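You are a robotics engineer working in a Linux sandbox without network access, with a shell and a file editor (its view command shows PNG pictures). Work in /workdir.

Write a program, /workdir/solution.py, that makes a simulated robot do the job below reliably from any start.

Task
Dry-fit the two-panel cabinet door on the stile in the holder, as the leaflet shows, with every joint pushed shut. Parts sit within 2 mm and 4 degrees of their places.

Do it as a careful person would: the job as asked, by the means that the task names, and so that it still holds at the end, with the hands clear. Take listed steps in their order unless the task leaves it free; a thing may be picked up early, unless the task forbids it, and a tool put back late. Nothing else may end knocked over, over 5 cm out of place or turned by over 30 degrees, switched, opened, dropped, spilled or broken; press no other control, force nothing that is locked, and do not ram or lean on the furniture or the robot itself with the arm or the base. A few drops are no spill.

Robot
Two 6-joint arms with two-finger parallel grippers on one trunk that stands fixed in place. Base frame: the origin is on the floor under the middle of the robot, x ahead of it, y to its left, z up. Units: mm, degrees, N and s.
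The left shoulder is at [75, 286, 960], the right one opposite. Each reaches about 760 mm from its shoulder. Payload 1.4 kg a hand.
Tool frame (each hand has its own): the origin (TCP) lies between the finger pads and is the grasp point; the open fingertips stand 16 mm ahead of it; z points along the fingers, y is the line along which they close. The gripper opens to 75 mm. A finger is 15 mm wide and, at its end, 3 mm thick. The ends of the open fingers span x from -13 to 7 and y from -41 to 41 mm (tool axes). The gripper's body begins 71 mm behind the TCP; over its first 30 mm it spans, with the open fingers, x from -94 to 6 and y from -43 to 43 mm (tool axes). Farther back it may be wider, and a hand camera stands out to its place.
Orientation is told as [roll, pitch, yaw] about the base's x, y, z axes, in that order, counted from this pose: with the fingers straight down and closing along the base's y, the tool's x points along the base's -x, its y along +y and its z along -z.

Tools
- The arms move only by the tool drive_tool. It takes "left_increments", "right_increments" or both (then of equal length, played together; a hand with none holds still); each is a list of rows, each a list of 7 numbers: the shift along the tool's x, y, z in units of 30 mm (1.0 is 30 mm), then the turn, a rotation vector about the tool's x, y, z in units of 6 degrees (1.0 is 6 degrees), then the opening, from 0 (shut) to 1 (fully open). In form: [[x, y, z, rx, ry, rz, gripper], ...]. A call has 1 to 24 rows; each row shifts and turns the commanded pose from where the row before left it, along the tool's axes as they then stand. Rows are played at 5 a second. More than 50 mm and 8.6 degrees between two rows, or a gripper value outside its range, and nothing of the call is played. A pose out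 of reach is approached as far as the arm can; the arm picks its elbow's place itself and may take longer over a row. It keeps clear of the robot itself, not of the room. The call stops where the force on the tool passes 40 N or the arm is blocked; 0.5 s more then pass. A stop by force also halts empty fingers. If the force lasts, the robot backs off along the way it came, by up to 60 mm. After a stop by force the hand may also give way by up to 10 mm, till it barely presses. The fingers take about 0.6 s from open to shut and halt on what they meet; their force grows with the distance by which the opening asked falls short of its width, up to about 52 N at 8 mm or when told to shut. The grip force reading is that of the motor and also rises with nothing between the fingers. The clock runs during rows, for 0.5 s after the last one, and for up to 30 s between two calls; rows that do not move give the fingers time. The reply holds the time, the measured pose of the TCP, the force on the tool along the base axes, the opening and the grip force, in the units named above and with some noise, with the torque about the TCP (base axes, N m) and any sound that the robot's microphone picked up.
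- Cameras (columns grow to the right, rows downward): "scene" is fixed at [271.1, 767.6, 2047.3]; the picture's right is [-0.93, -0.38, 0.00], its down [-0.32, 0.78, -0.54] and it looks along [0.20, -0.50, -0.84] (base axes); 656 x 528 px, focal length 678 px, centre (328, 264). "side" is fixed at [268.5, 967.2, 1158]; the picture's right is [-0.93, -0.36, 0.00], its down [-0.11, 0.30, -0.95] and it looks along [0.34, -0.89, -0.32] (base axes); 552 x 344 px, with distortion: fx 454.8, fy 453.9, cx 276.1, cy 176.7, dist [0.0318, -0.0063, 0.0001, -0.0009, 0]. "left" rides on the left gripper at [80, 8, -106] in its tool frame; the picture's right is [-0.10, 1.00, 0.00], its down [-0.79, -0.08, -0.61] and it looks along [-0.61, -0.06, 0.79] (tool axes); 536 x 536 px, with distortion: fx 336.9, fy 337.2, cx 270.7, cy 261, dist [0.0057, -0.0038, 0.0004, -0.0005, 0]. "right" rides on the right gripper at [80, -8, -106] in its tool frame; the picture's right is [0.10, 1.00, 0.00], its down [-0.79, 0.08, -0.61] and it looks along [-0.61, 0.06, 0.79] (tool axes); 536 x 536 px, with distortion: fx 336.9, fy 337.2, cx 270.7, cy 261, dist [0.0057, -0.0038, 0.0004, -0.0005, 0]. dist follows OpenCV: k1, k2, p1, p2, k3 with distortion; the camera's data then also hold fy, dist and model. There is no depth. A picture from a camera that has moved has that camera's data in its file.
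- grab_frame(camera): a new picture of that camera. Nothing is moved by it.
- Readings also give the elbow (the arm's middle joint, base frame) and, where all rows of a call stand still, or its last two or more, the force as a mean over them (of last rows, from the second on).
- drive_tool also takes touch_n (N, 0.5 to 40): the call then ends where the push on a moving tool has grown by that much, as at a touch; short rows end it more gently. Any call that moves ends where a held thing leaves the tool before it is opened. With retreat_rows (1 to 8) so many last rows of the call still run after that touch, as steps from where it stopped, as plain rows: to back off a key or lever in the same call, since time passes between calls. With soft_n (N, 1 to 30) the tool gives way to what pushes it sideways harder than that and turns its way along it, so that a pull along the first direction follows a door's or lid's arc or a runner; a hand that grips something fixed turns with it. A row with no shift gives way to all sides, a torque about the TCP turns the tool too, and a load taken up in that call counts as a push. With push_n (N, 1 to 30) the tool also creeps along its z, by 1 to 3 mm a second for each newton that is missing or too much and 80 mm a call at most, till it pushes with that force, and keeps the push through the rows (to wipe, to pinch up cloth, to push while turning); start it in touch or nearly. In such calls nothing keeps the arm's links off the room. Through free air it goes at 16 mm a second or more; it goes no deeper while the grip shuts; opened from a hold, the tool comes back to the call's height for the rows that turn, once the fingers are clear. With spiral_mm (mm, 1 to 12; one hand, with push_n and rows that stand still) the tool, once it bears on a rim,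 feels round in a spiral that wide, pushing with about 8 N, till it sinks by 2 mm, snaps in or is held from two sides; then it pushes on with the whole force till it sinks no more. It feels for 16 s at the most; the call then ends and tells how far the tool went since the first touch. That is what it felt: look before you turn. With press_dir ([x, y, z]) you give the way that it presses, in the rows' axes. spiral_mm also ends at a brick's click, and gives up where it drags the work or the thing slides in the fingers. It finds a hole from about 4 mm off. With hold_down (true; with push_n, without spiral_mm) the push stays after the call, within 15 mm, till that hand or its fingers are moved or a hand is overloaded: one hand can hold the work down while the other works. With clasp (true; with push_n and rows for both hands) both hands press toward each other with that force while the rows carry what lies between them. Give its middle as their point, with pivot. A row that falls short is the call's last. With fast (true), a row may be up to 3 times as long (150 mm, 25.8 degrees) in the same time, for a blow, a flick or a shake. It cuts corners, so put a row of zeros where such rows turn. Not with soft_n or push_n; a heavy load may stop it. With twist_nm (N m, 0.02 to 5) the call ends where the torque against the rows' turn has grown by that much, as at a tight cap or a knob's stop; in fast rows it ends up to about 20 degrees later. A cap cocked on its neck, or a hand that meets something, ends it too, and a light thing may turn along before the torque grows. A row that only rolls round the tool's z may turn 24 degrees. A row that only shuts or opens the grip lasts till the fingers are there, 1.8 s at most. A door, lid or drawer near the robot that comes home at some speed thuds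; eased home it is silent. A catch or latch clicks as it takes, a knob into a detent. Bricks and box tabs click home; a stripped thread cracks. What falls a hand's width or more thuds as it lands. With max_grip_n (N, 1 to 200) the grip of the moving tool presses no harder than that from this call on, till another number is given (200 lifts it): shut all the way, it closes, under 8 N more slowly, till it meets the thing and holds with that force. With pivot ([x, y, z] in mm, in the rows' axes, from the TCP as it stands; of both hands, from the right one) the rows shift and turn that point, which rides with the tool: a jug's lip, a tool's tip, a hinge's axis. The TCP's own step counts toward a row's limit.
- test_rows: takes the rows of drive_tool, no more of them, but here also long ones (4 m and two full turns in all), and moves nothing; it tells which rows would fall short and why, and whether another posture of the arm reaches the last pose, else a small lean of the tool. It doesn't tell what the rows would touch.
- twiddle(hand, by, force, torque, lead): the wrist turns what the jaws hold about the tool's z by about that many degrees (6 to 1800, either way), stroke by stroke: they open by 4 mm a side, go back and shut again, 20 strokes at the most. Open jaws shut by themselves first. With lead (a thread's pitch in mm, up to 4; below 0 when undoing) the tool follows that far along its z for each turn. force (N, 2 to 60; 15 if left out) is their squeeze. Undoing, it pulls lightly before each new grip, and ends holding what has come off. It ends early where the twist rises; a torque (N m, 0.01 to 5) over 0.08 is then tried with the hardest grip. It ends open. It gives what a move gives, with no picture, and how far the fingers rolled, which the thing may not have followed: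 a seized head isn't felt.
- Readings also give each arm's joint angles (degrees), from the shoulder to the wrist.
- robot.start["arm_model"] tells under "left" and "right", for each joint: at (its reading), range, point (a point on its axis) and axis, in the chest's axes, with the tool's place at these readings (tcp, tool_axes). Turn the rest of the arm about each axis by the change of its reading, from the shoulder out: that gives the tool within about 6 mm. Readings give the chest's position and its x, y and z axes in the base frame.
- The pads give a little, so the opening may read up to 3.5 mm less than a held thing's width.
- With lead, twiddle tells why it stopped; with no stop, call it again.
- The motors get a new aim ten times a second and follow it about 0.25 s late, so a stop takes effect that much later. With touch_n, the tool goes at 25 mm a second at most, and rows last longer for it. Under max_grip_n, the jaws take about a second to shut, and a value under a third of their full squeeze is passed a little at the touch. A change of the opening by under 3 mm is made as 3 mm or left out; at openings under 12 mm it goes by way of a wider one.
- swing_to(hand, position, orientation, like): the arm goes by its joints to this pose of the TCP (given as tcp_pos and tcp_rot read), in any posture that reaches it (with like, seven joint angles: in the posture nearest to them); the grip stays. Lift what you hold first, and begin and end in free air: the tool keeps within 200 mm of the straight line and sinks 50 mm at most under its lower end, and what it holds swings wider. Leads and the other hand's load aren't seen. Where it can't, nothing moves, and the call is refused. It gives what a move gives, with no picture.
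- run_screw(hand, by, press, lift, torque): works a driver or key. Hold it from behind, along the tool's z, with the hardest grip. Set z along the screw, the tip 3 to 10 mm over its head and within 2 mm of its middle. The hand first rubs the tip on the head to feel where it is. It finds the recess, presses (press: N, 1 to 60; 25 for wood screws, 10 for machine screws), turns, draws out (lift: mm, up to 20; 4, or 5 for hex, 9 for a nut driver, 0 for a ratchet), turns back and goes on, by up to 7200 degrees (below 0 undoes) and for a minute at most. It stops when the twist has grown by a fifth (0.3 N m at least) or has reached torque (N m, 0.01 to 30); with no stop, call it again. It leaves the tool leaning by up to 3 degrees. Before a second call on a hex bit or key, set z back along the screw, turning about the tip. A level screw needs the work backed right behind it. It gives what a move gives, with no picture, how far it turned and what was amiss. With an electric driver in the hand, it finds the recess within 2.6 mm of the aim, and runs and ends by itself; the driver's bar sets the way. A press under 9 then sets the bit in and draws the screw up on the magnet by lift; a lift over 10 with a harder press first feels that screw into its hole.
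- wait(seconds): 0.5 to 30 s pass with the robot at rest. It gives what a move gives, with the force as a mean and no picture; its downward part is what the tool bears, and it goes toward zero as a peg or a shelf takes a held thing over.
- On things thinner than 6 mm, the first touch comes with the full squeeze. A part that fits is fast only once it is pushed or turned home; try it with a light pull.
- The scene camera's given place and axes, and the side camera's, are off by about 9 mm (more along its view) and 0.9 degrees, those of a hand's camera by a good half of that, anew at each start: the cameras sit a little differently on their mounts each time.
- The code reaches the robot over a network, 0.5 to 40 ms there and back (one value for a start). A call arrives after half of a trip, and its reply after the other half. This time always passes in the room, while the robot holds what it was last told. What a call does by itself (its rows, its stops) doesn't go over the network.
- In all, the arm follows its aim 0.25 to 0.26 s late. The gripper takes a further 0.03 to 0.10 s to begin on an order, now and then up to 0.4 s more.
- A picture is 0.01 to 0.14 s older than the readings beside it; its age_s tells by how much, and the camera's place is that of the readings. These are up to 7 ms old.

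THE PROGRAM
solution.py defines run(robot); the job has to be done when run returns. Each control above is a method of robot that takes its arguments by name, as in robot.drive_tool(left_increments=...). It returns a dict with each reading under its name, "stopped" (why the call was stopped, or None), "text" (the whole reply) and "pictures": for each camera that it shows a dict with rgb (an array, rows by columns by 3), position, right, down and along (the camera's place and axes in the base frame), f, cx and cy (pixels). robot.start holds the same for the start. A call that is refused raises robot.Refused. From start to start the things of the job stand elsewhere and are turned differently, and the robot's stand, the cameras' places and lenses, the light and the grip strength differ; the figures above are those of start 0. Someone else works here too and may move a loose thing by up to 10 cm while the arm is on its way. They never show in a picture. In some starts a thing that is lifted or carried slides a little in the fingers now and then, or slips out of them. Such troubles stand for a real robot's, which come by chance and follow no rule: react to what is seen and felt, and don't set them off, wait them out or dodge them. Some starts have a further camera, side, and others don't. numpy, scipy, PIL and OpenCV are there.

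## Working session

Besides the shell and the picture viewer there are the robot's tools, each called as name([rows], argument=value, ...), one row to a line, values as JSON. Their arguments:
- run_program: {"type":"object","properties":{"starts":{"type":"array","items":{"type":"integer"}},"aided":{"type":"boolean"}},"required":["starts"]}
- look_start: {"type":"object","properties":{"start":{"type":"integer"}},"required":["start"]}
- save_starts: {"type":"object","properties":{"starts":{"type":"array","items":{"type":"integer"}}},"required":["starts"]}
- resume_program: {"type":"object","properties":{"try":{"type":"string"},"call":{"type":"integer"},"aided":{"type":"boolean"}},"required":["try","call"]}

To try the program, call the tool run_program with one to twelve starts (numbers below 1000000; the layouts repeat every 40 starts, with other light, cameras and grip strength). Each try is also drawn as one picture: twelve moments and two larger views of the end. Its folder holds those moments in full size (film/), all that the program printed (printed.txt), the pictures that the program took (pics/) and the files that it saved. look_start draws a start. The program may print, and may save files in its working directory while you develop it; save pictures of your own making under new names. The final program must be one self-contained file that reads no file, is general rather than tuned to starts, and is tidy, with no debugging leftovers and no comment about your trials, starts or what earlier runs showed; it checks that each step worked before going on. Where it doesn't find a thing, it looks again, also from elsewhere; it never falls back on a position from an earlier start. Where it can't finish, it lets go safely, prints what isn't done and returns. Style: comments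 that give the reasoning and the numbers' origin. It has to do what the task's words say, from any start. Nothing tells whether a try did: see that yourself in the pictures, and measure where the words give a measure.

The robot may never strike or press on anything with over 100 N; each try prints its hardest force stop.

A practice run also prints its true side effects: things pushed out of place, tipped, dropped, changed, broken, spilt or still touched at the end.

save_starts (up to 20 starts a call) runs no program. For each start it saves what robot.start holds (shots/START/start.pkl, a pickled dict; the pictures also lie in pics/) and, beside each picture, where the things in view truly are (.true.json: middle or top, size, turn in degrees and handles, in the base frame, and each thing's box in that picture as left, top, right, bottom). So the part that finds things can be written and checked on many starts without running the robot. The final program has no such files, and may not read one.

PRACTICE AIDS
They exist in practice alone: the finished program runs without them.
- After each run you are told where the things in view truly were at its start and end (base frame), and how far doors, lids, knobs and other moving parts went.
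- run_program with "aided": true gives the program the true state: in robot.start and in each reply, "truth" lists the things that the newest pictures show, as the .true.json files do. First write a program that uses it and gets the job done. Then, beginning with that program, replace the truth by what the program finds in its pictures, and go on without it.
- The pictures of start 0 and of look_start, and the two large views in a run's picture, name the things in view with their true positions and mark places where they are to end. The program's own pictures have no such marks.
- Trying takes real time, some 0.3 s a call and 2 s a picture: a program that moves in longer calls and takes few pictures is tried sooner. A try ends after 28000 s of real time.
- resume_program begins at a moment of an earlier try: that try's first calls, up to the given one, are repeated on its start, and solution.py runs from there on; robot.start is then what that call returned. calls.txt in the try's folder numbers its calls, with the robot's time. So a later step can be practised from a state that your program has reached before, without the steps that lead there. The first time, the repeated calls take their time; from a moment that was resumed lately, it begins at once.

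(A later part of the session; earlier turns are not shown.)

```bash
cd /workdir && cat src/f_parts.py src/g_cell.py
```

```text
# ---------------------------------------------------------------------------
# The parts: how they can be gripped, and where they go
# ---------------------------------------------------------------------------

PINCH = np.array([0, 0, 9.0])           # middle of the fingertips' bearing, in the tool's frame
HALF_TURNS = [pose(R) for R in (EYE, rz(180), rx(180), ry(180))]


def grips(closing, points, approaches, beyond, cost=0.0):
    """Tool poses that close along a part's axis, with the tips `beyond` mm past a point."""
    return [(pose(np.column_stack([np.cross(y, z), y, z]), p + (beyond - 16) * z), closing, cost)
            for p in np.array(points, float) for z in approaches
            for y in (EYE[closing], -EYE[closing])]


def fan(middle, axis, angles):
    return turn(axis, np.array(angles)) @ middle


class Kind:
    """`flips` leave the part the same; the grasps are given once and repeated for every flip."""

    def __init__(self, shape, weight, flips, grasps, lift=32, leans=(0,)):
        self.shape, self.weight, self.flips = shape, weight, np.array(flips)
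        self.lift, self.leans = lift, leans
        radius = shape.half[1]
        x, z = grid(*[np.linspace(radius - h, h - radius, int(np.ceil(h / 9)) + 1)
                      for h in shape.half[::2]])
        self.balls, self.radii = np.column_stack([x, 0 * x, z]), np.full(len(x), radius)
        rows = {tuple((flip @ T).round(1).ravel() + 0.0): (flip @ T, 2 * shape.half[axis], cost)
                for flip in HALF_TURNS for T, axis, cost in grasps}
        T, width, cost = map(np.array, zip(*rows.values()))
        palm = hand_centres(T, width)[:, ~FINGER_BALLS]
        free = box_gaps(palm, HAND_BALLS[~FINGER_BALLS, 3], np.eye(4), shape.half).min(1) > 5
        self.grasps = Grasps(T[free], width[free], cost[free])


class Grasps:
    def __init__(self, T, width, cost):
        self.T, self.width, self.cost = T, width, cost

    def __getitem__(self, index):
        return Grasps(self.T[index], self.width[index], self.cost[index])


def rail_grasps():
    """Across the width the fingers cross the grooves; along them they could slip in."""
    return (grips(0, [(0, 0, z) for z in (0, 22, 44)], fan(Y, 0, range(-60, 61, 15)), 5)
            + grips(1, [(0, 0, z) for z in (0, 25, 50)], fan(-Z, 1, range(0, 151, 30)), 3, 0.1))


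# Weights are those of pine, beech and plywood of these sizes.
TENON_KIND = Kind(TENON, 0.04, HALF_TURNS,
                  grips(0, [(0, 0, 10.5)], fan(-Z, 0, (0, 20, 35, 45, 52, 60, 70, 80, 90)), 6.5)
                  + grips(0, [(0, 0, 10.5)], fan(-Z, 0, (60, 75, 90, 105, 120)), 1.0, 1.0)
                  + grips(1, [(0, 0, 10.5)], fan(-Z, 1, (0, 25, 50, 75)), 4.5, 0.2))
NARROW_KIND = Kind(NARROW_RAIL, 0.5, HALF_TURNS[::2], rail_grasps())
WIDE_KIND = Kind(WIDE_RAIL, 0.6, HALF_TURNS, rail_grasps())
STILE_KIND = Kind(STILE, 1.5, HALF_TURNS[:2], [
    grasp for x in (0, 32, 60) for grasp in
    grips(1, [(x, 0, 8)], fan(-Z, 1, range(-60, 61, 15)), 2, x / 150)
    + (grips(2, [(x, 0, 0)], fan(Y, 2, range(-45, 46, 15)), 5, x / 150) if x else [])],
    45, (0, 10, 20, 30, 40))
PANEL_KIND = Kind(PANEL, 0.6, HALF_TURNS,
                  grips(1, [(x, 0, 60) for x in (0, 24, 48)], fan(-Z, 1, range(-60, 61, 20)), 3)
                  + grips(1, [(48.5, 0, z) for z in (0, 30, 58)],
                          fan(-X, 1, range(-60, 61, 20)), 3), 40, (0, 10, 20, 30, 40))


class Part(Body):
    def __init__(self, name, kind, T):
        super().__init__(name, kind.shape, T)
        self.kind = kind


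class Seat:
    """A part's place on its host. It goes in straight down, and meets its mates `entry` mm above.

    `joints` are the places along it where it is a push fit. `holds` are the heights at which it
    may be let go, each with its cost, and `leans` the angles by which the hand may be out of
    line with it where the arm does not reach otherwise. A part with square edges has no lead-in,
    so it comes in tilted by `wedge` degrees.
    """

    def __init__(self, name, kind, host, offset, entry, holds, joints=(), leans=(0,), wedge=0):
        self.name, self.kind, self.host, self.offset = name, kind, host, offset
        self.entry, self.holds, self.joints = entry, holds, joints
        self.leans, self.wedge = leans, wedge
        self.part = None

    @property
    def T(self):
        return (self.host.part if isinstance(self.host, Seat) else self.host).T @ self.offset

    def misses(self, T):
        """How far each end of the lower edge of a part at T is off: along, across and up."""
        half = self.kind.shape.half
        R = inv(self.T)[:3, :3] @ T[:3, :3]
        ends = np.array([(s * half[0], 0, -half[2] * np.sign(self.T[2, 2])) for s in (-1, 1)])
        off = apply(T, ends * np.sign(np.diag(R))) - apply(self.T, ends)
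        return off @ np.column_stack([self.T[:3, 0], np.cross(Z, self.T[:3, 0]), Z])


def seats(holder):
    """The leaflet's six steps. A tenon goes in by half its length; the grooves are 8.6 mm deep."""
    def tenon(name, host, offset):
        return Seat(name, TENON_KIND, host, offset, 19.5, [(0, 0), (6, 1.5)], joints=[0])

    places = list(zip(("left", "middle", "right"), MORTISES))
    stile = Seat("lower stile", STILE_KIND, holder, np.eye(4), 30, [(0, 0)],
                 leans=(0, 8, 15, 22, 30), wedge=8)
    rails = [Seat(f"{name} rail", NARROW_KIND if x else WIDE_KIND, stile,
                  pose(rz(180 * (x > 0)), (x, 0, 87.5)), 19.5, [(0, 0)], joints=[0])
             for name, x in places]
    panels = [Seat(f"{name} panel", PANEL_KIND, stile, shift(x, 0, 86), 138.6,
                   [(0, 0), (20, 0.2), (45, 0.5), (80, 1)], leans=(0, 8, 15, 22, 30, 38), wedge=16)
              for name, x in zip(("left", "right"), BAYS)]
    top = Seat("upper stile", STILE_KIND, stile, pose(rx(180), (0, 0, 175)), 19.5,
               [(0, 0), (15, 0.2)], joints=MORTISES)
    return [stile, *(tenon(f"lower {name} tenon", stile, shift(x, 0, 22.5)) for name, x in places),
            *rails, *panels,
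            *(tenon(f"upper {name} tenon", rail, shift(z=65)) for (name, _), rail in zip(places, rails)),
            top]


# ---------------------------------------------------------------------------
# The work cell: what is known of the things, looking at them, and getting past them
# ---------------------------------------------------------------------------

SOFT = 0.5                              # less support than this: not seen where it was expected


class Cell:
    def __init__(self, robot):
        self.robot, self.bodies, self.fixed = robot, [], []
        self.left, self.right = self.arms = [Arm(robot, name) for name in ("left", "right")]
        self.left.other, self.right.other = self.right, self.left
        self.rng = np.random.default_rng(1)
        self.holder, self.door = None, []       # door: the parts that are in their seats

    def hand_with(self, part):
        return next((arm for arm in self.arms if arm.held is part), None)

    # -- looking

    def picture(self, camera):
        view = View(self.robot.grab_frame(camera=camera)["pictures"][camera])
        view.screens = [arm.screen() for arm in self.arms]
        return view

    def view(self, arm):
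        view = self.picture(arm.name)
        view.T = arm.tool() @ arm.mount
        return view

    def look(self, arms, freedoms=(), reach=12, views=None):
        """Fits the hand cameras, and what the freedoms set free, to new pictures.

        Nothing is changed unless every freed body that is in sight was found.
        """
        views = views or [self.view(arm) for arm in arms]
        cameras = [Freedom([view] + [arm.held] * bool(arm.held), view.T, arm.camera_doubt())
                   for arm, view in zip(arms, views)]
        freed = [body for freedom in freedoms for body in freedom.members]
        fit = Fit(views, list(dict.fromkeys(self.fixed + freed)), self.bodies,
                  [*freedoms, *cameras], reach)
        fit.found = fit.support()[0] > SOFT and fit.support()[1] > 8 and all(
            share > SOFT or length < 5 for share, length in
            (fit.support(freedom.members) for freedom in freedoms))
        if not fit.found:
            fit.place(0 * fit.x)
            return fit
        for arm, view, camera in zip(arms, views, cameras):
            share, length = fit.support(self.fixed, view)
            if share > 0.6 and length > 60 and not arm.loaded:
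                arm.learn(view.T, fit.covariance(camera))
            arm.fix(view.T)
        for arm in self.arms:
            if arm.held:
                arm.grasp = inv(arm.held.T) @ arm.tool() if arm.held in freed else arm.grasp
        return fit

    def resting(self, body, mm):
        """A loose thing can slide on the bench; so can a tray, with all that stands in it."""
        tray = body.carrier or body
        members = [other for other in self.bodies if tray in (other, other.carrier)]
        return Freedom(members, pose(EYE, tray.T[:3, 3]), [mm, mm, 0.4, 0.3, 0.3, mm / 3])

    def rocking(self):
        """The door has about 1 mm of play along the holder, and can lean a little in it."""
        return Freedom(list(self.door), self.holder.T @ shift(z=-22.5),
                       [0.5, 0.25, 0.3, 0.4, 0.1, 0.08])

    @staticmethod
    def in_jaws(arm, mm=2.5, degrees=5.0, tilt=0.8):
        """A gripped part can slide along the pads and turn about the line of closing."""
        return Freedom([arm.held], arm.tool() @ shift(*PINCH), [mm, 0.4, mm, tilt, degrees, tilt])

    # -- getting about

    def obstacles(self, *but):
        return [body for body in self.bodies if body not in but]

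    def gaps(self, arm, q, opening=None, but=()):
        """How far the arm, and what it holds, stays clear of all else in these postures."""
        balls, other = arm.balls(q, opening), arm.other.balls()
        things = self.obstacles(arm.held, *but)
        gap = np.minimum(body_gap(balls, ARM_RADII, things),
                         ball_gap(balls, ARM_RADII, other, ARM_RADII))
        if arm.held:
            kind = arm.held.kind
            part = apply(arm.tool(q) @ inv(arm.grasp), kind.balls)
            own = slice(len(HAND_BALLS), None)
            gap = np.minimum.reduce([
                gap, body_gap(part, kind.radii, things), ball_gap(part, kind.radii, other, ARM_RADII),
                ball_gap(part, kind.radii, balls[..., own, :], ARM_RADII[own])])
        return gap

    def route(self, arm, goal):
        """The shortest clear way over a few likely stops; its legs are only checked when needed."""
        ends = np.array([arm.q, goal])
        tools, end_gaps = arm.tool(ends), self.gaps(arm, ends)

        def clear(q):
            # The soft arm strays by about 10 mm on the way; near the ends less room must do.
            away = norm(arm.tool(q)[:, None, :3, 3] - tools[:, :3, 3])
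            needed = np.minimum((end_gaps - 2 + 0.2 * away).min(1), 16)
            return self.gaps(arm, q) > needed

        stops = [shift(back, 0, up) @ tools @ shift(z=out) for back, up, out in
                 ((0, 50, 0), (0, 0, -60), (-40, 110, 0), (-90, 60, 0), (-90, 190, 0))]
        stops, leeway = arm.solve(np.vstack(stops))
        stops = stops[leeway > 2]
        for count in (0, 60, 200):
            share = self.rng.uniform(size=(count, 6))
            extra = ends[0] + share * (ends[1] - ends[0]) + self.rng.normal(size=(count, 6)) * 22
            nodes = np.clip(np.vstack([stops, extra - (0, 15, 0, 0, 0, 0)]), LOW + 4, HIGH - 4)
            nodes[:, 2] = np.maximum(nodes[:, 2], 22)
            nodes = np.vstack([ends, nodes[clear(nodes)]]) if len(nodes) else ends
            length = norm((nodes[:, None] - nodes) * (8, 8, 6, 4, 3, 2)) + 30
            checked = set()
            for _ in range(150):
                total, before = dijkstra(length, indices=1, return_predecessors=True)
                if np.isinf(total[0]):
                    break
                way = [0]
                while way[-1] != 1:
                    way.append(before[way[-1]])
                for a, b in set(zip(way, way[1:])) - checked:
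                    leg = np.linspace(nodes[a], nodes[b], int(length[a, b] / 18) + 2)[1:-1]
                    if not clear(leg).all():
                        length[a, b] = length[b, a] = np.inf
                        break
                    checked.add((a, b))
                else:
                    return list(nodes[way[1:]])
        raise Setback(f"the {arm.name} arm finds no clear way")

    def travel(self, arm, T):
        arm.local = np.eye(4)
        arm.carry()
        goal, leeway = arm.solve(T)
        if leeway < -3:
            raise Setback(f"the {arm.name} arm does not reach")
        arm.through(self.route(arm, np.clip(goal, LOW, HIGH)), 24 if arm.held else 32)

    def park(self, arm):
        """Beside the shoulder, where the arm hides none of the bench."""
        T = pose(DOWN, (225, 500 * arm.side, 1040))
        if norm(arm.tool()[:3, 3] - T[:3, 3]) > 40:
            self.travel(arm, T)

    def watch(self, arm, points, avoid=(), across=None, fresh=()):
        """Takes the arm's camera to where it sees the points, off the other arm's postures `avoid`.

        A line of sight at right angles to `across` is preferred, and a posture unlike the
        postures `fresh`.
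        """
        middle = points.mean(0)
        heading, dip, spin, far = grid(range(-100, 101, 20), (8, 22, 36, 50, 65),
                                       range(-90, 91, 45), (190, 260, 340))
        # The fingers fill the picture's lower half, so the points go 16 degrees above its middle.
        sight = rz(heading) @ ry(dip)
        upside_down = np.array([[0, 0, 1], [1, 0, 0], [0, 1, 0]])
        cameras = pose(sight @ upside_down @ rz(spin) @ rx(-16),
                       middle - far[:, None] * sight[..., 0])
        q, leeway = arm.solve(cameras @ inv(arm.mount))
        cost = far / 200 + np.abs(spin) / 400 + norm(q - arm.q) / 400
        if across is not None:
            cost += 1.5 * np.abs(sight[..., 0] @ unit(across))
        for posture in fresh:
            cost += 3 * np.exp(-(norm(q - posture) / 60) ** 2)
        index = np.flatnonzero(leeway > 10)
        index = index[self.gaps(arm, q[index]) > 22]
        other, screens = arm.other, [arm.other.screen()]
        for posture in avoid:
            index = index[ball_gap(arm.balls(q[index]), ARM_RADII, other.balls(posture, OPEN),
                                   ARM_RADII) > 30]
            screens = [Body("hand", screens[0].shape, other.tool(posture))]
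        for i in index:
            local = apply(inv(cameras[i]), points)
            slope = local[:, :2] / np.maximum(local[:, 2:], 1)
            seen = (np.abs(slope) < 0.72).all(1) & (slope[:, 1] < -0.05)
            seen &= first_hit(cameras[i, :3, 3], points, screens) > 1
            cost[i] += 5 * (1 - seen.mean())
        for i in index[np.argsort(cost[index])][:4]:
            try:
                return self.travel(arm, cameras[i] @ inv(arm.mount))
            except Setback:
                continue
        raise Setback(f"the {arm.name} arm finds no place to look from")

    # -- the cameras on the hands

    def find_fingers(self, arm):
        """Locates the camera on its mount from the fingertips, seen dark against the wall."""
        for pitch, heading in ((78, -10), (88, -35), (70, 10), (95, 0)):
            self.travel(arm, pose(rz(heading * arm.side) @ ry(-pitch) @ DOWN,
                                  (450, 300 * arm.side, 1120)))
            mounts = []
            for opening in (45, OPEN):
                arm.jaws(opening)
                mounts.append(mount_from_tips(self.picture(arm.name), arm.side, arm.width))
            if np.abs(log6(inv(mounts[0]) @ mounts[1])).max() < 0.8:
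                arm.mount = mounts[1]
                return
        raise Setback(f"the {arm.name} camera does not show its fingertips")


def mount_from_tips(view, side, width):
    """The camera's pose in the tool's frame that puts both fingertips where the picture has them."""
    view.T = nominal = camera_mount(side)
    tips = np.array([(FINGERTIP + width / 2 * Y) * (1, sign, 1) for sign in (-1, 1)])
    seen = []
    for tip in tips:
        # A window round the tip, enlarged five times and turned so that the tip points up.
        at, beside = view.project(np.array([tip, tip + Y]))
        right = unit(beside - at)
        up = np.array([right[1], -right[0]])
        v, u = np.mgrid[-45:45:0.2, -45:45:0.2]
        where = (at + u[..., None] * right - v[..., None] * up).astype(np.float32)
        grey = cv2.remap(view.channels[..., 0], where, None, cv2.INTER_CUBIC)
        dark = grey < (np.percentile(grey, 3) + np.percentile(grey, 60)) / 2
        top = np.argmax(dark.any(1))
        seen.append(where[top, int(np.flatnonzero(dark[top:top + 7].any(0)).mean()) if dark.any()
                          else 0])

    def misses(x):
        view.T = nominal @ exp6([*x[:3], 0, 0, x[3]])
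        return np.append((view.project(tips) - seen).ravel(), x[3] / 5)

    misses(least_squares(misses, np.zeros(4)).x)
    return view.T
```

```bash
cd /workdir && cat src/h_plan.py src/i_skills.py src/j_fitting.py
```

```text
# ---------------------------------------------------------------------------
# Planning: which hand grips a part how, and whether it has to change hands on its way
# ---------------------------------------------------------------------------

APPROACH = 42.0                         # a grasp is looked at from this far back along the fingers
HANDOVER = 1.0                          # costs are counted in hand-overs


def tipped(T, axis, angle, centre=None):
    """Tool poses turned about an axis through their pinch, or through another centre."""
    R = exp6(np.concatenate([0 * axis, axis * angle], -1))[..., :3, :3]
    centre = apply(T, PINCH) if centre is None else centre
    return pose(R, centre - (R @ centre[..., None])[..., 0]) @ T


def cramp(gap, leeway):
    """What it costs to work close to things, or close to the arm's limits."""
    return np.where((gap > 0.5) & (leeway > 1), 0.7 * np.clip(1 - gap / 8, 0, 1)
                    + 0.6 * np.clip(1 - leeway / 35, 0, 1) ** 2, np.inf)


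def pick_pose(arm, part, grasp, lean):
    """Where the jaws shut. A leaning hand tips the part into line as it grips and lifts."""
    T = part.T @ grasp
    across = unit(T[..., :3, 1] * (1, 1, 0))
    outward = np.sign((across * (T[..., :3, 3] - (60, 300 * arm.side, 0))).sum(-1, keepdims=True))
    return tipped(T, np.cross(across * outward, Z), lean)


def pick_opening(width, lean):
    return np.minimum(width + 20 + lean / 2, OPEN)


def pick_options(cell, arm, part):
    """The cost of each grasp for taking the part from where it rests, and the lean it needs."""
    grasps = part.kind.grasps
    best, leans = np.full(len(grasps.T), np.inf), np.zeros(len(grasps.T))
    for lean in part.kind.leans:
        T = pick_pose(arm, part, grasps.T, lean)
        q, leeway = arm.solve(np.array([T, T @ shift(z=-APPROACH / 2), T @ shift(z=-APPROACH),
                                        shift(z=part.kind.lift) @ T]))
        leeway, cost = leeway.min(0), grasps.cost + (lean / 25) ** 2
        i = np.flatnonzero((leeway > 1) & (cost < best))
        balls = arm.balls(q[:3, i], pick_opening(grasps.width[i], lean))
        cost = cost[i] + cramp(body_gap(balls, ARM_RADII, cell.bodies).min(0), leeway[i])
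        leans[i[cost < best[i]]] = lean
        best[i] = np.minimum(best[i], cost)
    return best, leans


class Fitting:
    """One way to put a part into its seat: turned by a flip, with the hand leaning forward."""

    def __init__(self, seat, flip, lean, hold):
        self.seat, self.flip, self.lean, self.hold = seat, flip, lean, hold
        self.tilt = max(lean, seat.wedge)       # of the part as it arrives

    def tool(self, grasp, height, tilt, beyond=0.0):
        """The tool's pose with the part above its seat, tilted toward the robot about its foot.

        The foot is the near lower edge, `beyond` mm farther from the robot than in the seat. Below
        a tilt of `lean` the hand turns no more, and the part has to turn between the fingers.
        """
        T, half = self.seat.T, self.seat.kind.shape.half
        axis = T[:3, 0] * -np.sign(T[1, 0])
        away = np.cross(Z, axis)
        T = pose(EYE, Z * height + away * beyond) @ T
        foot = T[:3, 3] - Z * half[2] - away * half[1]
        return tipped(tipped(T @ self.flip @ grasp, axis, tilt, foot), axis, max(self.lean - tilt, 0))


def seat_options(cell, arm, part, seat, grasps):
    """The cost of each grasp for fitting the part, and the way that it would be fitted."""
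    best, ways = np.full(len(grasps.T), np.inf), np.full(len(grasps.T), None)
    things = cell.obstacles(part)
    for lean, flip, (hold, extra) in itertools.product(seat.leans, part.kind.flips, seat.holds):
        way = Fitting(seat, flip, lean, hold)
        cost = grasps.cost + extra + (lean / 18) ** 2
        i = np.flatnonzero(cost < best)
        G = grasps.T[i]
        last = way.tool(G, hold, 0)
        q, leeway = arm.solve(np.array([last, last @ shift(z=-25), way.tool(G, seat.entry - 2, 0),
                                        way.tool(G, seat.entry + 10, way.tilt)]))
        leeway = leeway.min(0)
        i, q, leeway = i[leeway > 1], q[:, leeway > 1], leeway[leeway > 1]
        gap = body_gap(arm.balls(q, grasps.width[i] + 6), ARM_RADII, things).min(0)
        cost = cost[i] + cramp(gap, leeway)
        ways[i[cost < best[i]]] = way
        best[i] = np.minimum(best[i], cost)
    return best, ways


class Meetings:
    """Random poses of a part in the air over the bench, where both hands may reach it."""

    def __init__(self, cell, part):
        self.cell, self.part, count = cell, part, 700
        x = max(cell.holder.T[0, 3] - 150, 390)
        self.T = pose(Rotation.random(count, random_state=cell.rng).as_matrix(),
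                      cell.rng.uniform((x - 30, -70, 860), (x + 40, 70, 1080), (count, 3)))

    def reached(self, arm, grasps):
        return arm.solve(self.T @ grasps.T[:, None])[1] > 20

    def costs(self, giver, given, taken):
        """For every pair of a grasp of the giver and one of the other hand."""
        chances = self.reached(giver, given) @ self.reached(giver.other, taken).T.astype(float)
        cost = np.full(chances.shape, np.inf)
        holding = hand_centres(given.T, given.width + 6)
        taking = hand_centres(taken.T, pick_opening(taken.width, 0) - 6)
        for i, row in enumerate(chances):
            j = np.flatnonzero(row > 1)
            gap = ball_gap(holding[i], HAND_BALLS[:, 3], taking[j], HAND_BALLS[:, 3])
            cost[i, j] = np.where(gap > 4, HANDOVER + 1 / row[j] + np.clip(1 - gap / 16, 0, 1),
                                  np.inf)
        return cost

    def best(self, giver, given, taken):
        """The part's pose at which one pair of grasps has the most room, or None."""
        taker, kind, things = giver.other, self.part.kind, self.cell.obstacles(self.part)
        backs = shift(z=np.array([0, -APPROACH / 2, -APPROACH]))[:, None]
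        (a, a_leeway), (b, b_leeway) = (arm.solve(self.T @ G.T @ backs)
                                        for arm, G in ((giver, given), (taker, taken)))
        leeway = np.minimum(a_leeway, b_leeway).min(0)
        i = np.flatnonzero(leeway > 8)
        a, b = giver.balls(a[:, i], given.width + 8), taker.balls(b[:, i], taken.width + 14)
        part, arms = apply(self.T[i], kind.balls), slice(len(HAND_BALLS), None)
        room = np.minimum.reduce([
            body_gap(a, ARM_RADII, things).min(0), body_gap(b, ARM_RADII, things).min(0),
            body_gap(part, kind.radii, things),
            *(ball_gap(p[0][:, arms], ARM_RADII[arms], q[0], ARM_RADII) for p, q in ((a, b), (b, a))),
            *(ball_gap(p[0][:, arms], ARM_RADII[arms], part, kind.radii) for p in (a, b))])
        hands = np.minimum(ball_gap(a[0], ARM_RADII, b, ARM_RADII),
                           ball_gap(a, ARM_RADII, b[0], ARM_RADII)).min(0)
        cost = self.T[i, 2, 3] / 200 - np.minimum(room, 45) / 30 - np.minimum(leeway[i], 50) / 50
        cost[(room < 18) | (hands < 2)] = np.inf
        return self.T[i[cost.argmin()]] if np.isfinite(cost).any() else None


def cheapest(cost, count):
    index = np.argsort(cost)[:count]
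    return index[np.isfinite(cost[index])]


class Plan:
    """The cheapest chain of grasps from where a part is into its seat; only its start is kept.

    `arm` has or takes the part by `grasp` (leaning by `lean`). It then fits it in the `way`
    given, or else passes it on at the pose `meeting` to the other hand's grasp `taken`.
    """

    def __init__(self, cell, part, seat):
        grasps, self.cost = part.kind.grasps, np.inf
        self.way = self.meeting = None
        ends = {arm: seat_options(cell, arm, part, seat, grasps) for arm in cell.arms}
        holder = cell.hand_with(part)
        if holder:
            held = Grasps(holder.grasp[None], np.array([holder.width]), np.zeros(1))
            starts = {holder: (held, np.zeros(1), np.zeros(1))}
        else:
            starts = {arm: (grasps, *pick_options(cell, arm, part)) for arm in cell.arms}
        for arm, (first, cost, leans) in starts.items():
            end, ways = seat_options(cell, arm, part, seat, first) if holder else ends[arm]
            i = np.argmin(cost + end)
            if cost[i] + end[i] < self.cost:
                self.cost, self.way = cost[i] + end[i], ways[i]
                self.arm, self.grasp, self.lean = arm, first[i], leans[i]
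        meetings = Meetings(cell, part)
        for twice, (arm, (first, cost, leans)) in itertools.product((0, 1), starts.items()):
            end = ends[arm if twice else arm.other][0]
            if cost.min() + end.min() + (1 + twice) * HANDOVER >= self.cost:
                continue
            i, k = cheapest(cost, 12 if twice else 36), cheapest(end, 16 if twice else 48)
            if twice:
                j = np.arange(len(grasps.T))
                back = meetings.costs(arm, grasps[k], grasps).T + end[k]
            else:
                j, back = k, end[k, None]
            there = cost[i, None] + meetings.costs(arm, first[i], grasps[j]) + grasps.cost[j]
            for _ in range(25):
                total = there + back.min(1)
                a, b = np.unravel_index(total.argmin(), total.shape)
                c = back[b].argmin()
                if total[a, b] >= self.cost:
                    break
                if twice and meetings.best(arm.other, grasps[j[b]], grasps[k[c]]) is None:
                    back[b, c] = np.inf
                elif (meeting := meetings.best(arm, first[i[a]], grasps[j[b]])) is None:
                    there[a, b] = np.inf
                else:
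                    self.cost, self.way, self.meeting = total[a, b], None, meeting
                    self.arm, self.grasp, self.lean = arm, first[i[a]], leans[i[a]]
                    self.taken = grasps[j[b]]


# ---------------------------------------------------------------------------
# Taking a part, and passing it from hand to hand
# ---------------------------------------------------------------------------

def clamp(arm, part, width):
    """Shuts the jaws and, if they close on the part, notes how it must now lie between them."""
    before = part.T
    arm.jaws(0)
    grasp = inv(before) @ arm.tool()
    closing = grasp[:3, 1]
    axis = EYE[np.abs(closing).argmax()] * np.sign(closing[np.abs(closing).argmax()])
    grasp = tipped(grasp, unit(np.cross(closing, axis)), angle_between(closing, axis))
    grasp[:3, 3] -= axis * (axis @ grasp[:3, 3])
    return grasp


def close_in(cell, arm, goal, freedom):
    """Brings the open jaws round a part in two stages, each after a look."""
    for stop, mm, reach in ((APPROACH / 2, 8, 30), (0, 2, 10)):
        if not cell.look([arm], [freedom(mm)], reach).found:
            raise Setback("the part is not where it was")
        off = log6(inv(goal()) @ arm.tool())[:3]
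        if norm(off[:2]) > 3:
            arm.move(goal() @ shift(z=off[2]))
        arm.settle(goal() @ shift(z=-stop))


def take(cell, plan, part):
    arm, grasp = plan.arm, plan.grasp

    def goal():
        return pick_pose(arm, part, grasp.T, plan.lean)

    cell.park(arm.other)
    arm.jaws(pick_opening(grasp.width, plan.lean))
    cell.travel(arm, goal() @ shift(z=-APPROACH))
    close_in(cell, arm, goal, lambda mm: cell.resting(part, mm))
    arm.grasp = clamp(arm, part, grasp.width)
    arm.held, part.carrier = part, None
    say('clamped', arm.width, log6(inv(grasp.T) @ arm.grasp))
    arm.move(shift(z=part.kind.lift) @ goal(), free=False)
    if abs(arm.width - grasp.width + 1) > 3.5:
        raise Setback("the jaws did not close on the part")
    cell.look([arm], [cell.in_jaws(arm)], 20)


def hand_over(cell, plan, part):
    giver, taker, taken = plan.arm, plan.arm.other, plan.taken
    if ball_gap(giver.balls(giver.solve(plan.meeting @ giver.grasp)[0]), ARM_RADII,
                taker.balls(), ARM_RADII) < 60:
        cell.park(taker)
    cell.travel(giver, plan.meeting @ giver.grasp)
    taker.jaws(pick_opening(taken.width, 0) - 4)
    cell.travel(taker, part.T @ taken.T @ shift(z=-APPROACH))

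    def goal():
        return part.T @ taken.T

    close_in(cell, taker, goal, lambda mm: in_space(part, mm, mm / 2))
    grasp = clamp(taker, part, taken.width)
    if abs(taker.width - taken.width + 1) > 3.5:
        raise Setback("the jaws did not close on the part")
    width = giver.width
    taker.held, taker.grasp, giver.held = part, grasp, None
    giver.jaws(width + 16)
    giver.move(giver.tool() @ shift(z=-APPROACH))
    cell.look([taker], [cell.in_jaws(taker)], 20)


# ---------------------------------------------------------------------------
# Putting a part into its seat, and pushing it home
# ---------------------------------------------------------------------------

SHUT = 0.9                              # a joint with a smaller gap (mm) is taken as shut
FORCES = (18, 26, 33)                   # push fits take up to about 25 N; the robot stops at 40
HINGE = 6                               # a pinch (N) that still lets a part turn out of line


def look_at_joint(cell, arm, freedom, reach=12):
    """Both hand cameras look, so that neither has to judge a distance along its line of sight."""
    freedoms = [freedom] + [cell.rocking()] * bool(cell.door)
    for _ in range(3):
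        if cell.look([arm, arm.other], freedoms, reach).found:
            return
        freedom.spread, reach = 2 * freedom.spread, 1.7 * reach
    raise Setback("the part is not seen at its seat")


def line_up(cell, arm, way, offset):
    """Brings the part's lower edge to just above where it goes in."""
    seat, half = way.seat, way.seat.kind.shape.half
    beyond = half[1] * 0.8 if seat.wedge else 0
    for height in (6, 4, 4, 4):
        look_at_joint(cell, arm, cell.in_jaws(arm))
        goal = shift(*offset) @ way.tool(arm.grasp, seat.entry + height, way.tilt, beyond)
        ends = apply(inv(arm.grasp) @ inv(way.flip),
                     [(s * half[0], 0, -half[2] * np.sign(seat.T[2, 2])) for s in (-1, 1)])
        off = apply(arm.tool(), ends) - apply(goal, ends)
        say('line', height, off.ravel())
        if height == 4 and norm(off[:, :2]).max() < 1.0 and np.abs(off[:, 2]).max() < 3:
            return
        arm.settle(goal, 0.8, points=ends)


def plug_in(cell, arm, way, offset):
    """Lowers a part onto its tapered tenons; tells whether it went past their tips."""
    seat = way.seat
    arm.move(shift(*offset) @ way.tool(arm.grasp, seat.entry - 4, 0), speed=3, free=False)
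    say('down', seat.misses(arm.held.T).ravel(), arm.force)
    if seat.misses(arm.held.T)[:, 2].max() > seat.entry - 3.5:
        arm.shove(4, 6, PINCH)
    look_at_joint(cell, arm, cell.in_jaws(arm))
    say('plug', seat.misses(arm.held.T).ravel(), arm.force)
    return seat.misses(arm.held.T)[:, 2].max() < seat.entry - 1.5


def wedge_in(cell, arm, way, offset):
    """Sets the tilted part's foot into the slot, draws it against the near wall and rights it."""
    seat, part, grasp = way.seat, arm.held, arm.grasp
    thick = seat.kind.shape.half[1]

    def go(stages, speed):
        path, _ = arm.solve(np.array([shift(*offset) @ way.tool(grasp, seat.entry - depth, tilt, beyond)
                                      for depth, tilt, beyond in stages]))
        arm.through(list(path), speed, free=False)
        say('wedge', stages[-1], seat.misses(part.T).ravel(), arm.force, arm.width)

    go([(3, way.tilt, 0.8 * thick), (4, way.tilt, -2)], 3)
    go([(5, tilt, -2) for tilt in np.linspace(way.tilt, way.lean, 4)], 8)
    if way.lean:
        arm.jaws(0, HINGE)
        go([(6, tilt, -1) for tilt in np.linspace(way.lean, 0, 5)], 8)
        upright = shift(z=seat.entry) @ seat.T @ way.flip
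        arm.grasp = inv(upright) @ way.tool(grasp, seat.entry, 0)
    go([(10, 0, 0), (22, 0, 0)], 5)
    look_at_joint(cell, arm, cell.in_jaws(arm, 3, 3, tilt=2.5))
    say('wedged', seat.misses(part.T).ravel())
    if seat.misses(part.T)[:, 2].max() > seat.entry - 6:
        return False
    go([(depth, 0, 0) for depth in np.linspace(22, seat.entry - way.hold + 1, 8)], 12)
    return True


def let_go(cell, arm, seat, flip):
    """The seat takes the part over from the hand, which opens and draws back."""
    part, width = arm.held, arm.width
    arm.relax()
    part.T, arm.held = part.T @ inv(flip), None
    arm.jaws(width + 14)
    arm.move(arm.tool() @ shift(z=-32), free=False)


def in_seat(seat, part, mm):
    """A part in its seat can slide up and down, rock a little, and has some play."""
    half = seat.kind.shape.half
    foot = part.T @ shift(z=(10 - half[2]) * np.sign(part.T[2, 2]))
    rock = min(2.0, mm / half[0] / DEG)
    return Freedom([part], foot, [0.6, 0.4, mm, 1.2, rock, min(1.5, 0.5 / half[0] / DEG)])


def press_pose(cell, arm, part, point):
    """The cheapest way to set the shut fingertips on a point, and the tool's point that bears."""
    heading, pitch, roll = grid(range(-90, 91, 15), range(0, 91, 10), range(-90, 91, 45))
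    R = rz(heading) @ ry(-pitch) @ DOWN @ rz(roll)
    tip = corners((-6, -3.2, 16), (5, 3.2, 16))
    low = np.exp(-(R @ tip.T)[:, 2] / 0.3)
    bearing = (low / low.sum(1, keepdims=True)) @ tip
    T = pose(R, point - (R @ bearing[..., None])[..., 0])
    q, leeway = arm.solve(np.array([shift(z=12) @ T, shift(z=-8) @ T]))
    i = np.flatnonzero(leeway.min(0) > 6)
    gap = body_gap(arm.balls(q[1, i], 0), ARM_RADII, cell.obstacles(part))
    above = body_gap(arm.balls(q[0, i], 0)[:, :len(HAND_BALLS)][:, ~FINGER_BALLS],
                     HAND_BALLS[~FINGER_BALLS, 3], [part]) - 15
    cost = np.full(len(T), np.inf)
    cost[i] = pitch[i] / 60 + np.abs(roll[i]) / 200 + cramp(np.minimum(gap, above), leeway.min(0)[i])
    best = cost.argmin()
    return cost[best], T[best], bearing[best]


def press(cell, seat, part, x):
    """Presses on the part's top at x along it, harder and harder, until that joint has gone down."""
    def spot():
        return apply(part.T, (x, 0, part.shape.half[2] * np.sign(part.T[2, 2])))

    def gap():
        return np.interp(x, part.shape.half[0] * np.array([-1, 1]), seat.misses(part.T)[:, 2])

    options = [(*press_pose(cell, arm, part, spot()), arm) for arm in cell.arms]
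    cost, T, bearing, arm = min(options, key=lambda option: option[0])
    if np.isinf(cost):
        raise Setback("no hand reaches where the part has to be pressed")
    start = gap()
    arm.jaws(0)
    cell.watch(arm.other, spot() + corners((0, -25, -50), (0, 25, 0)), avoid=[arm.solve(T)[0]])
    cell.travel(arm, shift(z=12) @ T)
    for height in (5, 2):
        look_at_joint(cell, arm, in_seat(seat, part, 1.5))
        T[:3, 3] = spot() - T[:3, :3] @ bearing
        arm.settle(shift(z=height) @ T, points=[bearing])
    arm.move(shift(z=-2) @ T, speed=3, free=False)
    for force in FORCES if seat.joints else (4, 8):
        before = apply(arm.tool(), bearing)[2]
        arm.shove(gap(), force, bearing)
        sunk = max(before - apply(arm.tool(), bearing)[2], 0)
        part.T = lowered(seat, part, x, min(sunk, gap()))
        look_at_joint(cell, arm, in_seat(seat, part, 1.5 + sunk / 2))
        say('press', x, force, 'sunk %.1f' % sunk, seat.misses(part.T).ravel(), apply(arm.tool(), bearing) - spot())
        if gap() < max(SHUT, start - 9) or norm(apply(arm.tool(), bearing) - spot()) > 6:
            break
    arm.move(shift(z=20) @ arm.tool(), free=False)


def lowered(seat, part, x, by):
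    """Where the part is if it has gone down at x; a long one then turns about its other end."""
    if len(seat.joints) < 2 or not x:
        return shift(z=-by) @ part.T
    return part.T @ about(-x * X, ry(by / (2 * x) / DEG * np.sign(part.T[2, 2])))


def push_home(cell, arm, way):
    """Pushes a gripped part down to where it is to be let go."""
    seat, part = way.seat, arm.held
    for force in FORCES:
        gap = seat.misses(part.T)[:, 2].mean() - way.hold
        if gap < SHUT:
            return
        arm.shove(gap, force, apply(inv(arm.tool()), part.T[:3, 3]))
        say('push', force, seat.misses(part.T).ravel(), arm.force)
        look_at_joint(cell, arm, cell.in_jaws(arm, 3))
        say('   seen', seat.misses(part.T).ravel())


def fit_part(cell, plan, part):
    arm, way, seat = plan.arm, plan.way, plan.way.seat
    hover = way.tool(arm.grasp, seat.entry + 14, way.tilt)
    half = seat.kind.shape.half
    mouth = seat.T[:3, 3] + Z * (seat.entry - half[2])
    sights = mouth + corners((-half[0], 0, -15), (half[0], 0, 25)) @ cell.holder.T[:3, :3].T
    postures, _ = arm.solve(np.array([hover, way.tool(arm.grasp, way.hold, 0)]))
    cell.watch(arm.other, sights, avoid=list(postures), across=(hover @ arm.mount)[:3, 2])
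    cell.travel(arm, hover)
    # What the pictures cannot resolve is searched for, a little way along and across the door.
    for along, across in ((0, 0), (0, 0), (1.2, 0), (-1.2, 0), (0, 1.2), (0, -1.2)):
        offset = cell.holder.T[:3, :3] @ (along, across, 0)
        line_up(cell, arm, way, offset)
        grasp = arm.grasp
        if (wedge_in if seat.wedge else plug_in)(cell, arm, way, offset):
            break
        arm.move(shift(z=10) @ arm.tool(), free=False)
        if seat.wedge:
            arm.grasp = grasp
            arm.jaws(0)
    else:
        raise Setback("the part does not go in")
    if len(seat.joints) == 1:
        push_home(cell, arm, way)
    let_go(cell, arm, seat, way.flip)
    if not seat.joints:
        part.T = seat.T
    for _ in range(8):
        look_at_joint(cell, arm, in_seat(seat, part, 2.5))
        misses = seat.misses(part.T)
        say('let go', misses.ravel())
        places = np.array(seat.joints or [0])
        gaps = np.interp(places, half[0] * np.array([-1, 1]), misses[:, 2])
        if gaps.max() < SHUT + 0.3:
            seat.part = part
            cell.door.append(part)
            cell.fixed.append(part)
            return
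        press(cell, seat, part, places[gaps.argmax()])
    raise Setback("the part does not go home")
```

```bash
cd /workdir && cat src/k_finding.py dev/core.py dev/sim.py dev/hook.py dev/t11.py dev/common.py; cat solution.py; cat trc
```

```text
# ---------------------------------------------------------------------------
# Finding things anywhere on the bench
# ---------------------------------------------------------------------------

BENCH = np.array([(-275, -640), (400, 640)])        # the bench top, measured from the holder
REACHED = np.array([(400, -250), (750, 250)])       # where a holder can be that both arms reach


def ramp(value, low, high):
    return np.clip((value - low) / (high - low), 0, 1)


def materials(view, centre):
    """How much each pixel looks like each material. The grey bench sets the white balance."""
    rgb = cv2.GaussianBlur(view.rgb.astype(np.float32), (0, 0), 1.0) + 1
    spots = np.column_stack(grid(range(-200, 300, 10), range(-560, 561, 10), [TABLE])) + (*centre, 0)
    u, v = view.project(spots[view.shows(spots)]).astype(int).T
    samples = rgb[v, u][np.argsort(rgb[v, u].sum(1))]
    rgb = rgb / np.median(samples[len(samples) // 10:len(samples) * 6 // 10], axis=0)
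    light, (r, g, b) = rgb.mean(2), np.moveaxis(rgb / rgb.sum(2, keepdims=True), 2, 0)
    # Against the bench, r - b is 0.06 to 0.2 for wood and over 0.26 for the stained panels.
    orange, red = ramp(r - b, 0.21, 0.27), ramp(r - g, 0.32, 0.4)
    wood = ramp(r - b, 0.035, 0.075) * (1 - orange)
    return {"wood": wood * ramp(light, 0.9, 1.3), "pale": wood * ramp(light, 1.7, 2.3),
            "brown": wood * (1 - ramp(light, 1.9, 2.4)), "orange": orange * (1 - red), "red": red,
            "white": (1 - ramp(r - b, 0.06, 0.1)) * ramp(light, 1.6, 2.4)}


def sample(view, image, points):
    """The image's values where the points are seen (... x n x 3), zero outside it."""
    uv = view.project(points.astype(np.float32)).astype(np.float32).reshape(-1, points.shape[-2], 2)
    values = [cv2.remap(image.astype(np.float32), uv[at:at + 30000], None, cv2.INTER_NEAREST)
              for at in range(0, len(uv), 30000)]
    return np.concatenate(values).reshape(points.shape[:-1])


def carried(group, motion):
    """Copies of a group of bodies, moved; the first carries the others."""
    copies = [copy.copy(body) for body in group]
    for body in copies:
        body.T, body.carrier = motion @ body.T, None if body is copies[0] else copies[0]
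    return copies


def surface(body):
    """Points spread over a body's top, or over its face if it is a sheet."""
    points = np.column_stack(grid(*[np.linspace(-0.75, 0.75, 3 + int(h / 60)) * h
                                    for h in body.shape.half])) + body.shape.middle
    if body.shape is LEAFLET:
        points[:, 1] = points[:, 2] / 2 - 96
    points = apply(body.T, points)
    if body.shape not in (LEAFLET, PANEL):
        points[:, 2] = apply(body.T, body.shape.hulls[0])[:, 2].max()
    return np.unique(points.round(), axis=0)


def filling(view, colours, group, places):
    """How well the bodies' own colours fill them, with the group shifted to each place."""
    return np.mean([sample(view, colours[body.shape.colour.replace("wood", "pale")],
                           surface(body) + places[:, None]).mean(1) for body in group], 0)


def guesses(view, colours, group, area, yaws, count):
    """The likeliest places for a group: its colours lie inside its outline, and not outside."""
    size = max(norm(body.shape.half[:2] if body.shape is LEAFLET else body.shape.half) for body in group)
    places = np.column_stack(grid(*(np.arange(*ends, 6) for ends in area.T), [0]))
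    eye, sight = view.T[:3, 3], view.T[:3, 2]
    ahead = (eye + sight * (TABLE - eye[2]) / sight[2]) * (1, 1, 0)
    bare, found = copy.copy(view), []
    bare.screens = []
    for yaw in np.arange(*yaws, min(9 / size / DEG, 15)):
        turned = carried(group, pose(rz(yaw)))
        near = places[::1]
        filled = filling(view, colours, turned, near)
        near, score = near[filled > 0.35], 0.5 * filled[filled > 0.35]
        if not len(near):
            continue
        probe = carried(turned, shift(*ahead))
        for body in probe:
            edges = Edges(bare, body, probe)
            index = np.flatnonzero(edges.outline)
            index = index[np.linspace(0, len(index) - 1, 36).astype(int)] if len(index) else [0]
            for sign in (1, -1):
                points = edges.P[index] - ahead - sign * 4.5 * unit(edges.rate[index])
                score += sign * sample(view, colours[body.shape.colour],
                                       points + near[:, None]).mean(1) / len(probe)
        found += [(score[i], *near[i, :2], yaw) for i in np.argsort(-score)[:60]]
    kept = []
    for _, x, y, yaw in sorted(found, reverse=True):
        if all(np.hypot(x - a, y - b) > 14 or abs(yaw - c) * DEG * size > 20 for a, b, c in kept):
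            kept.append((x, y, yaw))
            yield carried(group, pose(rz(yaw), (x, y, 0)))
        if len(kept) == count:
            return
import glob,sys,pickle,json,time,os
_src=''.join(open(f).read() for f in sorted(glob.glob('/workdir/src/[a-z]_*.py')))
exec(compile(_src,'/workdir/dev/all.py','exec')); open('/workdir/dev/all.py','w').write(_src)
from common import load,truth
np.set_printoptions(precision=1,suppress=True,linewidth=170)
def draw(v,bodies,scene=None,k=1,im=None,col=(0,255,0)):
    if im is None: im=cv2.resize(v.rgb[:,:,::-1],None,fx=k,fy=k,interpolation=cv2.INTER_CUBIC)
    for b in bodies:
        e=Edges(v,b,bodies if scene is None else scene)
        for u in e.uv: cv2.circle(im,(int((u[0]+.5)*k),int((u[1]+.5)*k)),1 if k>1 else 0,col,-1)
    return im
def mosaic(ims,n,path='/workdir/dev/m.png'):
    h=max(i.shape[0] for i in ims); w=max(i.shape[1] for i in ims)
    ims=[np.pad(i,((0,h-i.shape[0]),(0,w-i.shape[1]),(0,0))) for i in ims]
    while len(ims)%n: ims.append(np.zeros_like(ims[0]))
    cv2.imwrite(path,np.vstack([np.hstack(ims[i:i+n]) for i in range(0,len(ims),n)]))
def truth_bodies(tr):
    B=[]
    for t in tr:
        sh={'door stile':STILE,'narrow rail':NARROW_RAIL,'wide rail':WIDE_RAIL,'door panel':PANEL,'tenon block':BLOCK,'panel stand':STAND,'beech tenon':TENON}.get(t['name'])
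        if sh is None: continue
        c=list(t['centre'])
        if sh is STILE and t['tilt']==0: c[2]+=.5
        B.append(Body(t['name'],sh,pose(rz(t['yaw'])@rx(90 if t['tilt']==90 else 0),c)))
    return B
from core import *
HOLD=pickle.load(open('/workdir/dev/holders.pkl','rb'))
class Fake:
    def __init__(s,n): s.start=load(n)
def world(cell,tr,h):
    """bodies from the truth"""
    cell.holder=Body('holder',HOLDER,pose(rz(-90),(h[0],h[1],774.5))); W=dict(stile=[],rail=[],tenon=[],panel=[])
    for t in tr:
        n=t['name']; c=np.array(t['centre'],float); R=rz(t['yaw'])
        if n=='door stile':
            if t['tilt']>45: R=R@rx(90 if np.sin(np.radians(t['yaw']))<0 else -90)
            else: c[2]+=.5
            W['stile'].append(Part('stile',STILE_KIND,pose(R,c)))
        elif 'rail' in n: W['rail'].append(Part(n,NARROW_KIND if 'narrow' in n else WIDE_KIND,pose(R@rx(90),c)))
        elif n=='beech tenon': W['tenon'].append(Part('tenon',TENON_KIND,pose(R,c)))
        elif n=='door panel': W['panel'].append(Part('panel',PANEL_KIND,pose(R,c)))
        elif n=='tenon block': W['block']=Body('block',BLOCK,pose(R,c))
    if len(W['panel'])==2: W['stand']=Body('stand',STAND,pose(W['panel'][0].T[:3,:3],np.r_[(W['panel'][0].T+W['panel'][1].T)[:2,3]/2,753]))
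    cell.bodies=[cell.holder]+W['stile']+W['rail']+W['tenon']+W['panel']+[W[k] for k in('block','stand') if k in W]
    cell.fixed=[cell.holder]
    for p in W['tenon']: p.carrier=W.get('block')
    for p in W['panel']: p.carrier=W.get('stand')
    return W

def leaflet(cell,c,yaw):
    sh=Shape().solid(np.array([(x,y,z) for x in(-210,210) for y,z in((-97,-133),(97,-133),(0,133))],float)).done()
    sh.boxes=[(np.array([0,0,z]),np.array([210,97*(133-z+22)/266,22])) for z in np.linspace(-111,111,6)]
    cell.bodies.append(Body('leaflet',sh,pose(rz(yaw),c)))
"""development logging: overlays of every look, trace of every call"""
from sim import *
import core
LOG=open('trace.txt','w'); N=[0,0]
def say(*a): print(f'[{N[1]}]',*a,file=LOG,flush=True)
core.say=say
_look=Cell.look
def look(self,arms,freedoms=(),reach=12,views=None,**k):
    t=time.time(); before={b:b.T for b in self.bodies}
    fit=_look(self,arms,freedoms,reach,views,**k); N[0]+=1
    ims=[]; at=0
    for v in fit.views:
        im=cv2.resize(v.rgb[:,:,::-1],None,fx=3,fy=3,interpolation=cv2.INTER_CUBIC); c=[]
        for e in fit.edges:
            if e.view is not v: continue
            for u,m,w in zip(e.uv,fit.matched[at:],e.weight): cv2.circle(im,(int((u[0]+.5)*3),int((u[1]+.5)*3)),1,(0,255,0) if m>.45*w else (0,0,255),-1)
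            at+=len(e.uv)
            if freedoms and e.body is freedoms[0].members[0] and len(e.uv): c=e.uv
        ims.append(cv2.resize(im,None,fx=1/3,fy=1/3,interpolation=cv2.INTER_AREA))
        x,y=np.clip((np.mean(c,0) if len(c) else v.centre)*3-268,0,np.array(im.shape[1::-1])-536).astype(int); ims.append(im[y:y+536,x:x+536])
    mosaic(ims,2,f'L{N[0]:03d}.jpg')
    say(f'look L{N[0]:03d}',[a.name for a in arms],fit.found,'sup %.2f/%d'%fit.support(),*['| %s %.2f/%d'%(f.members[0].name,*fit.support(f.members))+' '+str(f.spread@f.x) for f in freedoms],'cam %.1f/%.1f'%tuple(np.max([norm((f.spread@f.x).reshape(2,3)) for f in fit.freedoms[len(freedoms):]],0)),'%.1fs'%(time.time()-t))
    return fit
Cell.look=look
class Spy:
    def __init__(s,robot): s.r=robot; s.start=robot.start; s.Refused=robot.Refused; s.truth=None
    def __getattr__(s,n):
        def f(**k):
            r=getattr(s.r,n)(**k); N[1]+=1
            if r.get('truth'): s.truth=r['truth']
            extra=[l for l in r['text'].split('\n') if l and not l.startswith(('clock','left_','right_','chest','left joints','right joints','stops so far'))] if n!='grab_frame' else ''
            if extra: say(n,extra)
            return r
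        return f
def true(cell,name):
    return [(t['centre'],t['yaw'],t['tilt']) for t in cell.robot.truth or [] if name in t['name']]
def begin(robot,n):
    cell=Cell(Spy(robot)); h=HOLD[n%40][1]; h=np.round((h[:2]-[-3,-10])/50)*50+[-3,-10]; W=world(cell,truth(n%40),h)
    for a in cell.arms:
        a.anchor()
    for a in cell.arms: cell.park(a)
    cell.fixed=[cell.holder]+[p for p in W['stile'] if norm(p.T[:3,3]-cell.holder.T[:3,3])<3]
    for a in cell.arms:
        cell.find_fingers(a); say(a.name,'mount',log6(a.mount)); seen=[]
        for k in range(5):
            cell.watch(a,apply(cell.holder.T,[(x,0,0) for x in (-150,-50,50,150)]),fresh=seen); seen.append(a.q)
            cell.look([a],[],70 if not a.sightings else 30)
        say(a.name,a.error); cell.park(a)
    return cell,W
def stash(cell,*more):
    r=cell.robot
    for o in [cell]+cell.arms: o.robot=None
    pickle.dump((cell,*more),open(f'state{N[1]}.pkl','wb'))
    for o in [cell]+cell.arms: o.robot=r

def guarded(f):
    def run(robot):
        import traceback
        try: f(robot)
        except Exception: say(traceback.format_exc()[-900:]); print('EXC')
    return run

def unstash(robot,path):
    cell,*more=pickle.load(open(path,'rb')); r=Spy(robot); N[1]=int(path.split('state')[-1][:-4]); N[0]=N[1]
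    for o in [cell]+cell.arms: o.robot=r
    K={(tuple(k.shape.half)):k for k in (TENON_KIND,NARROW_KIND,WIDE_KIND,STILE_KIND,PANEL_KIND)}
    SH={tuple(s.half):s for s in (STILE,NARROW_RAIL,WIDE_RAIL,HOLDER,PANEL,BLOCK,STAND,TENON)}
    for b in cell.bodies:
        b.shape=SH.get(tuple(b.shape.half),b.shape)
        if hasattr(b,'kind'): b.kind=K[tuple(b.shape.half)]
    return (cell,*more)
from sim import *
n=int(sys.argv[1]); st=load(n); v=View(st['pictures']['scene']); C=materials(v,(570,0))
ims=[v.rgb[:,:,::-1]]+[np.repeat((C[k]*255).astype(np.uint8)[...,None],3,2) for k in ('wood','pale','brown','orange','white')]
mosaic([cv2.resize(i,None,fx=.7,fy=.7,interpolation=cv2.INTER_AREA) for i in ims],3)
t=time.time()
for g in guesses(v,C,[Body('s',STILE,pose(EYE,(0,0,766)))],BENCH+(547,0),(0,180),4): print(log6(g[0].T))
print(time.time()-t,[(t['centre'],t['yaw']) for t in truth(n) if 'stile' in t['name']])
import json,pickle,sys,glob,os
import numpy as np
def load(s):
    return pickle.load(open(f'/workdir/shots/{s}/start.pkl','rb'))
def truth(s):
    th={}
    for f in glob.glob(f'/workdir/shots/{s}/pics/*.true.json'):
        for t in json.load(open(f))['things']:
            th[(t['name'],tuple(t['centre']))]=t
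    return [th[k] for k in sorted(th)]
import os; os.environ['OMP_NUM_THREADS']='1'
import sys; sys.path.insert(0,'/workdir/dev')
from hook import *
@guarded
def run(robot):
    cell,W,S=unstash(robot,'/workdir/runs/019_start36/state236.pkl')
    for seat in S:
        if seat.part: continue
        seat.kind={tuple(k.shape.half):k for k in (TENON_KIND,NARROW_KIND,WIDE_KIND,STILE_KIND,PANEL_KIND)}[tuple(seat.kind.shape.half)]
        stash(cell,W,S); say('=====',seat.name)
        part=min((p for p in cell.bodies if getattr(p,'kind',0) is seat.kind and p not in cell.door),key=lambda p:p.T[0,3])
        while True:
            P=Plan(cell,part,seat); say('plan %.1f'%P.cost,P.arm.name,log6(P.grasp.T),P.way and (P.way.lean,P.way.hold))
            if not cell.hand_with(part):
                T0=part.T
                try: take(cell,P,part)
                except Setback as e:
                    if 'left the tool' not in str(e): raise
                    say('width',P.arm.width); P.arm.held=None; part.T=T0; P.arm.jaws(75); cell.look([P.arm],[cell.resting(part,8)],30)
            elif P.way: break
            else: hand_over(cell,P,part)
        fit_part(cell,P,part); say('true',[t for t in true(cell,part.name[-4:]) if abs(t[0][0]-597)<9])
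#!/bin/bash
# tr [start] : newest trace
d=$(ls -d /workdir/runs/*start$1* | tail -1); cat $d/trace.txt | sed 's/  */ /g; s/\[ /[/g; s/ \]/]/g' | cut -c1-${W:-240}
```

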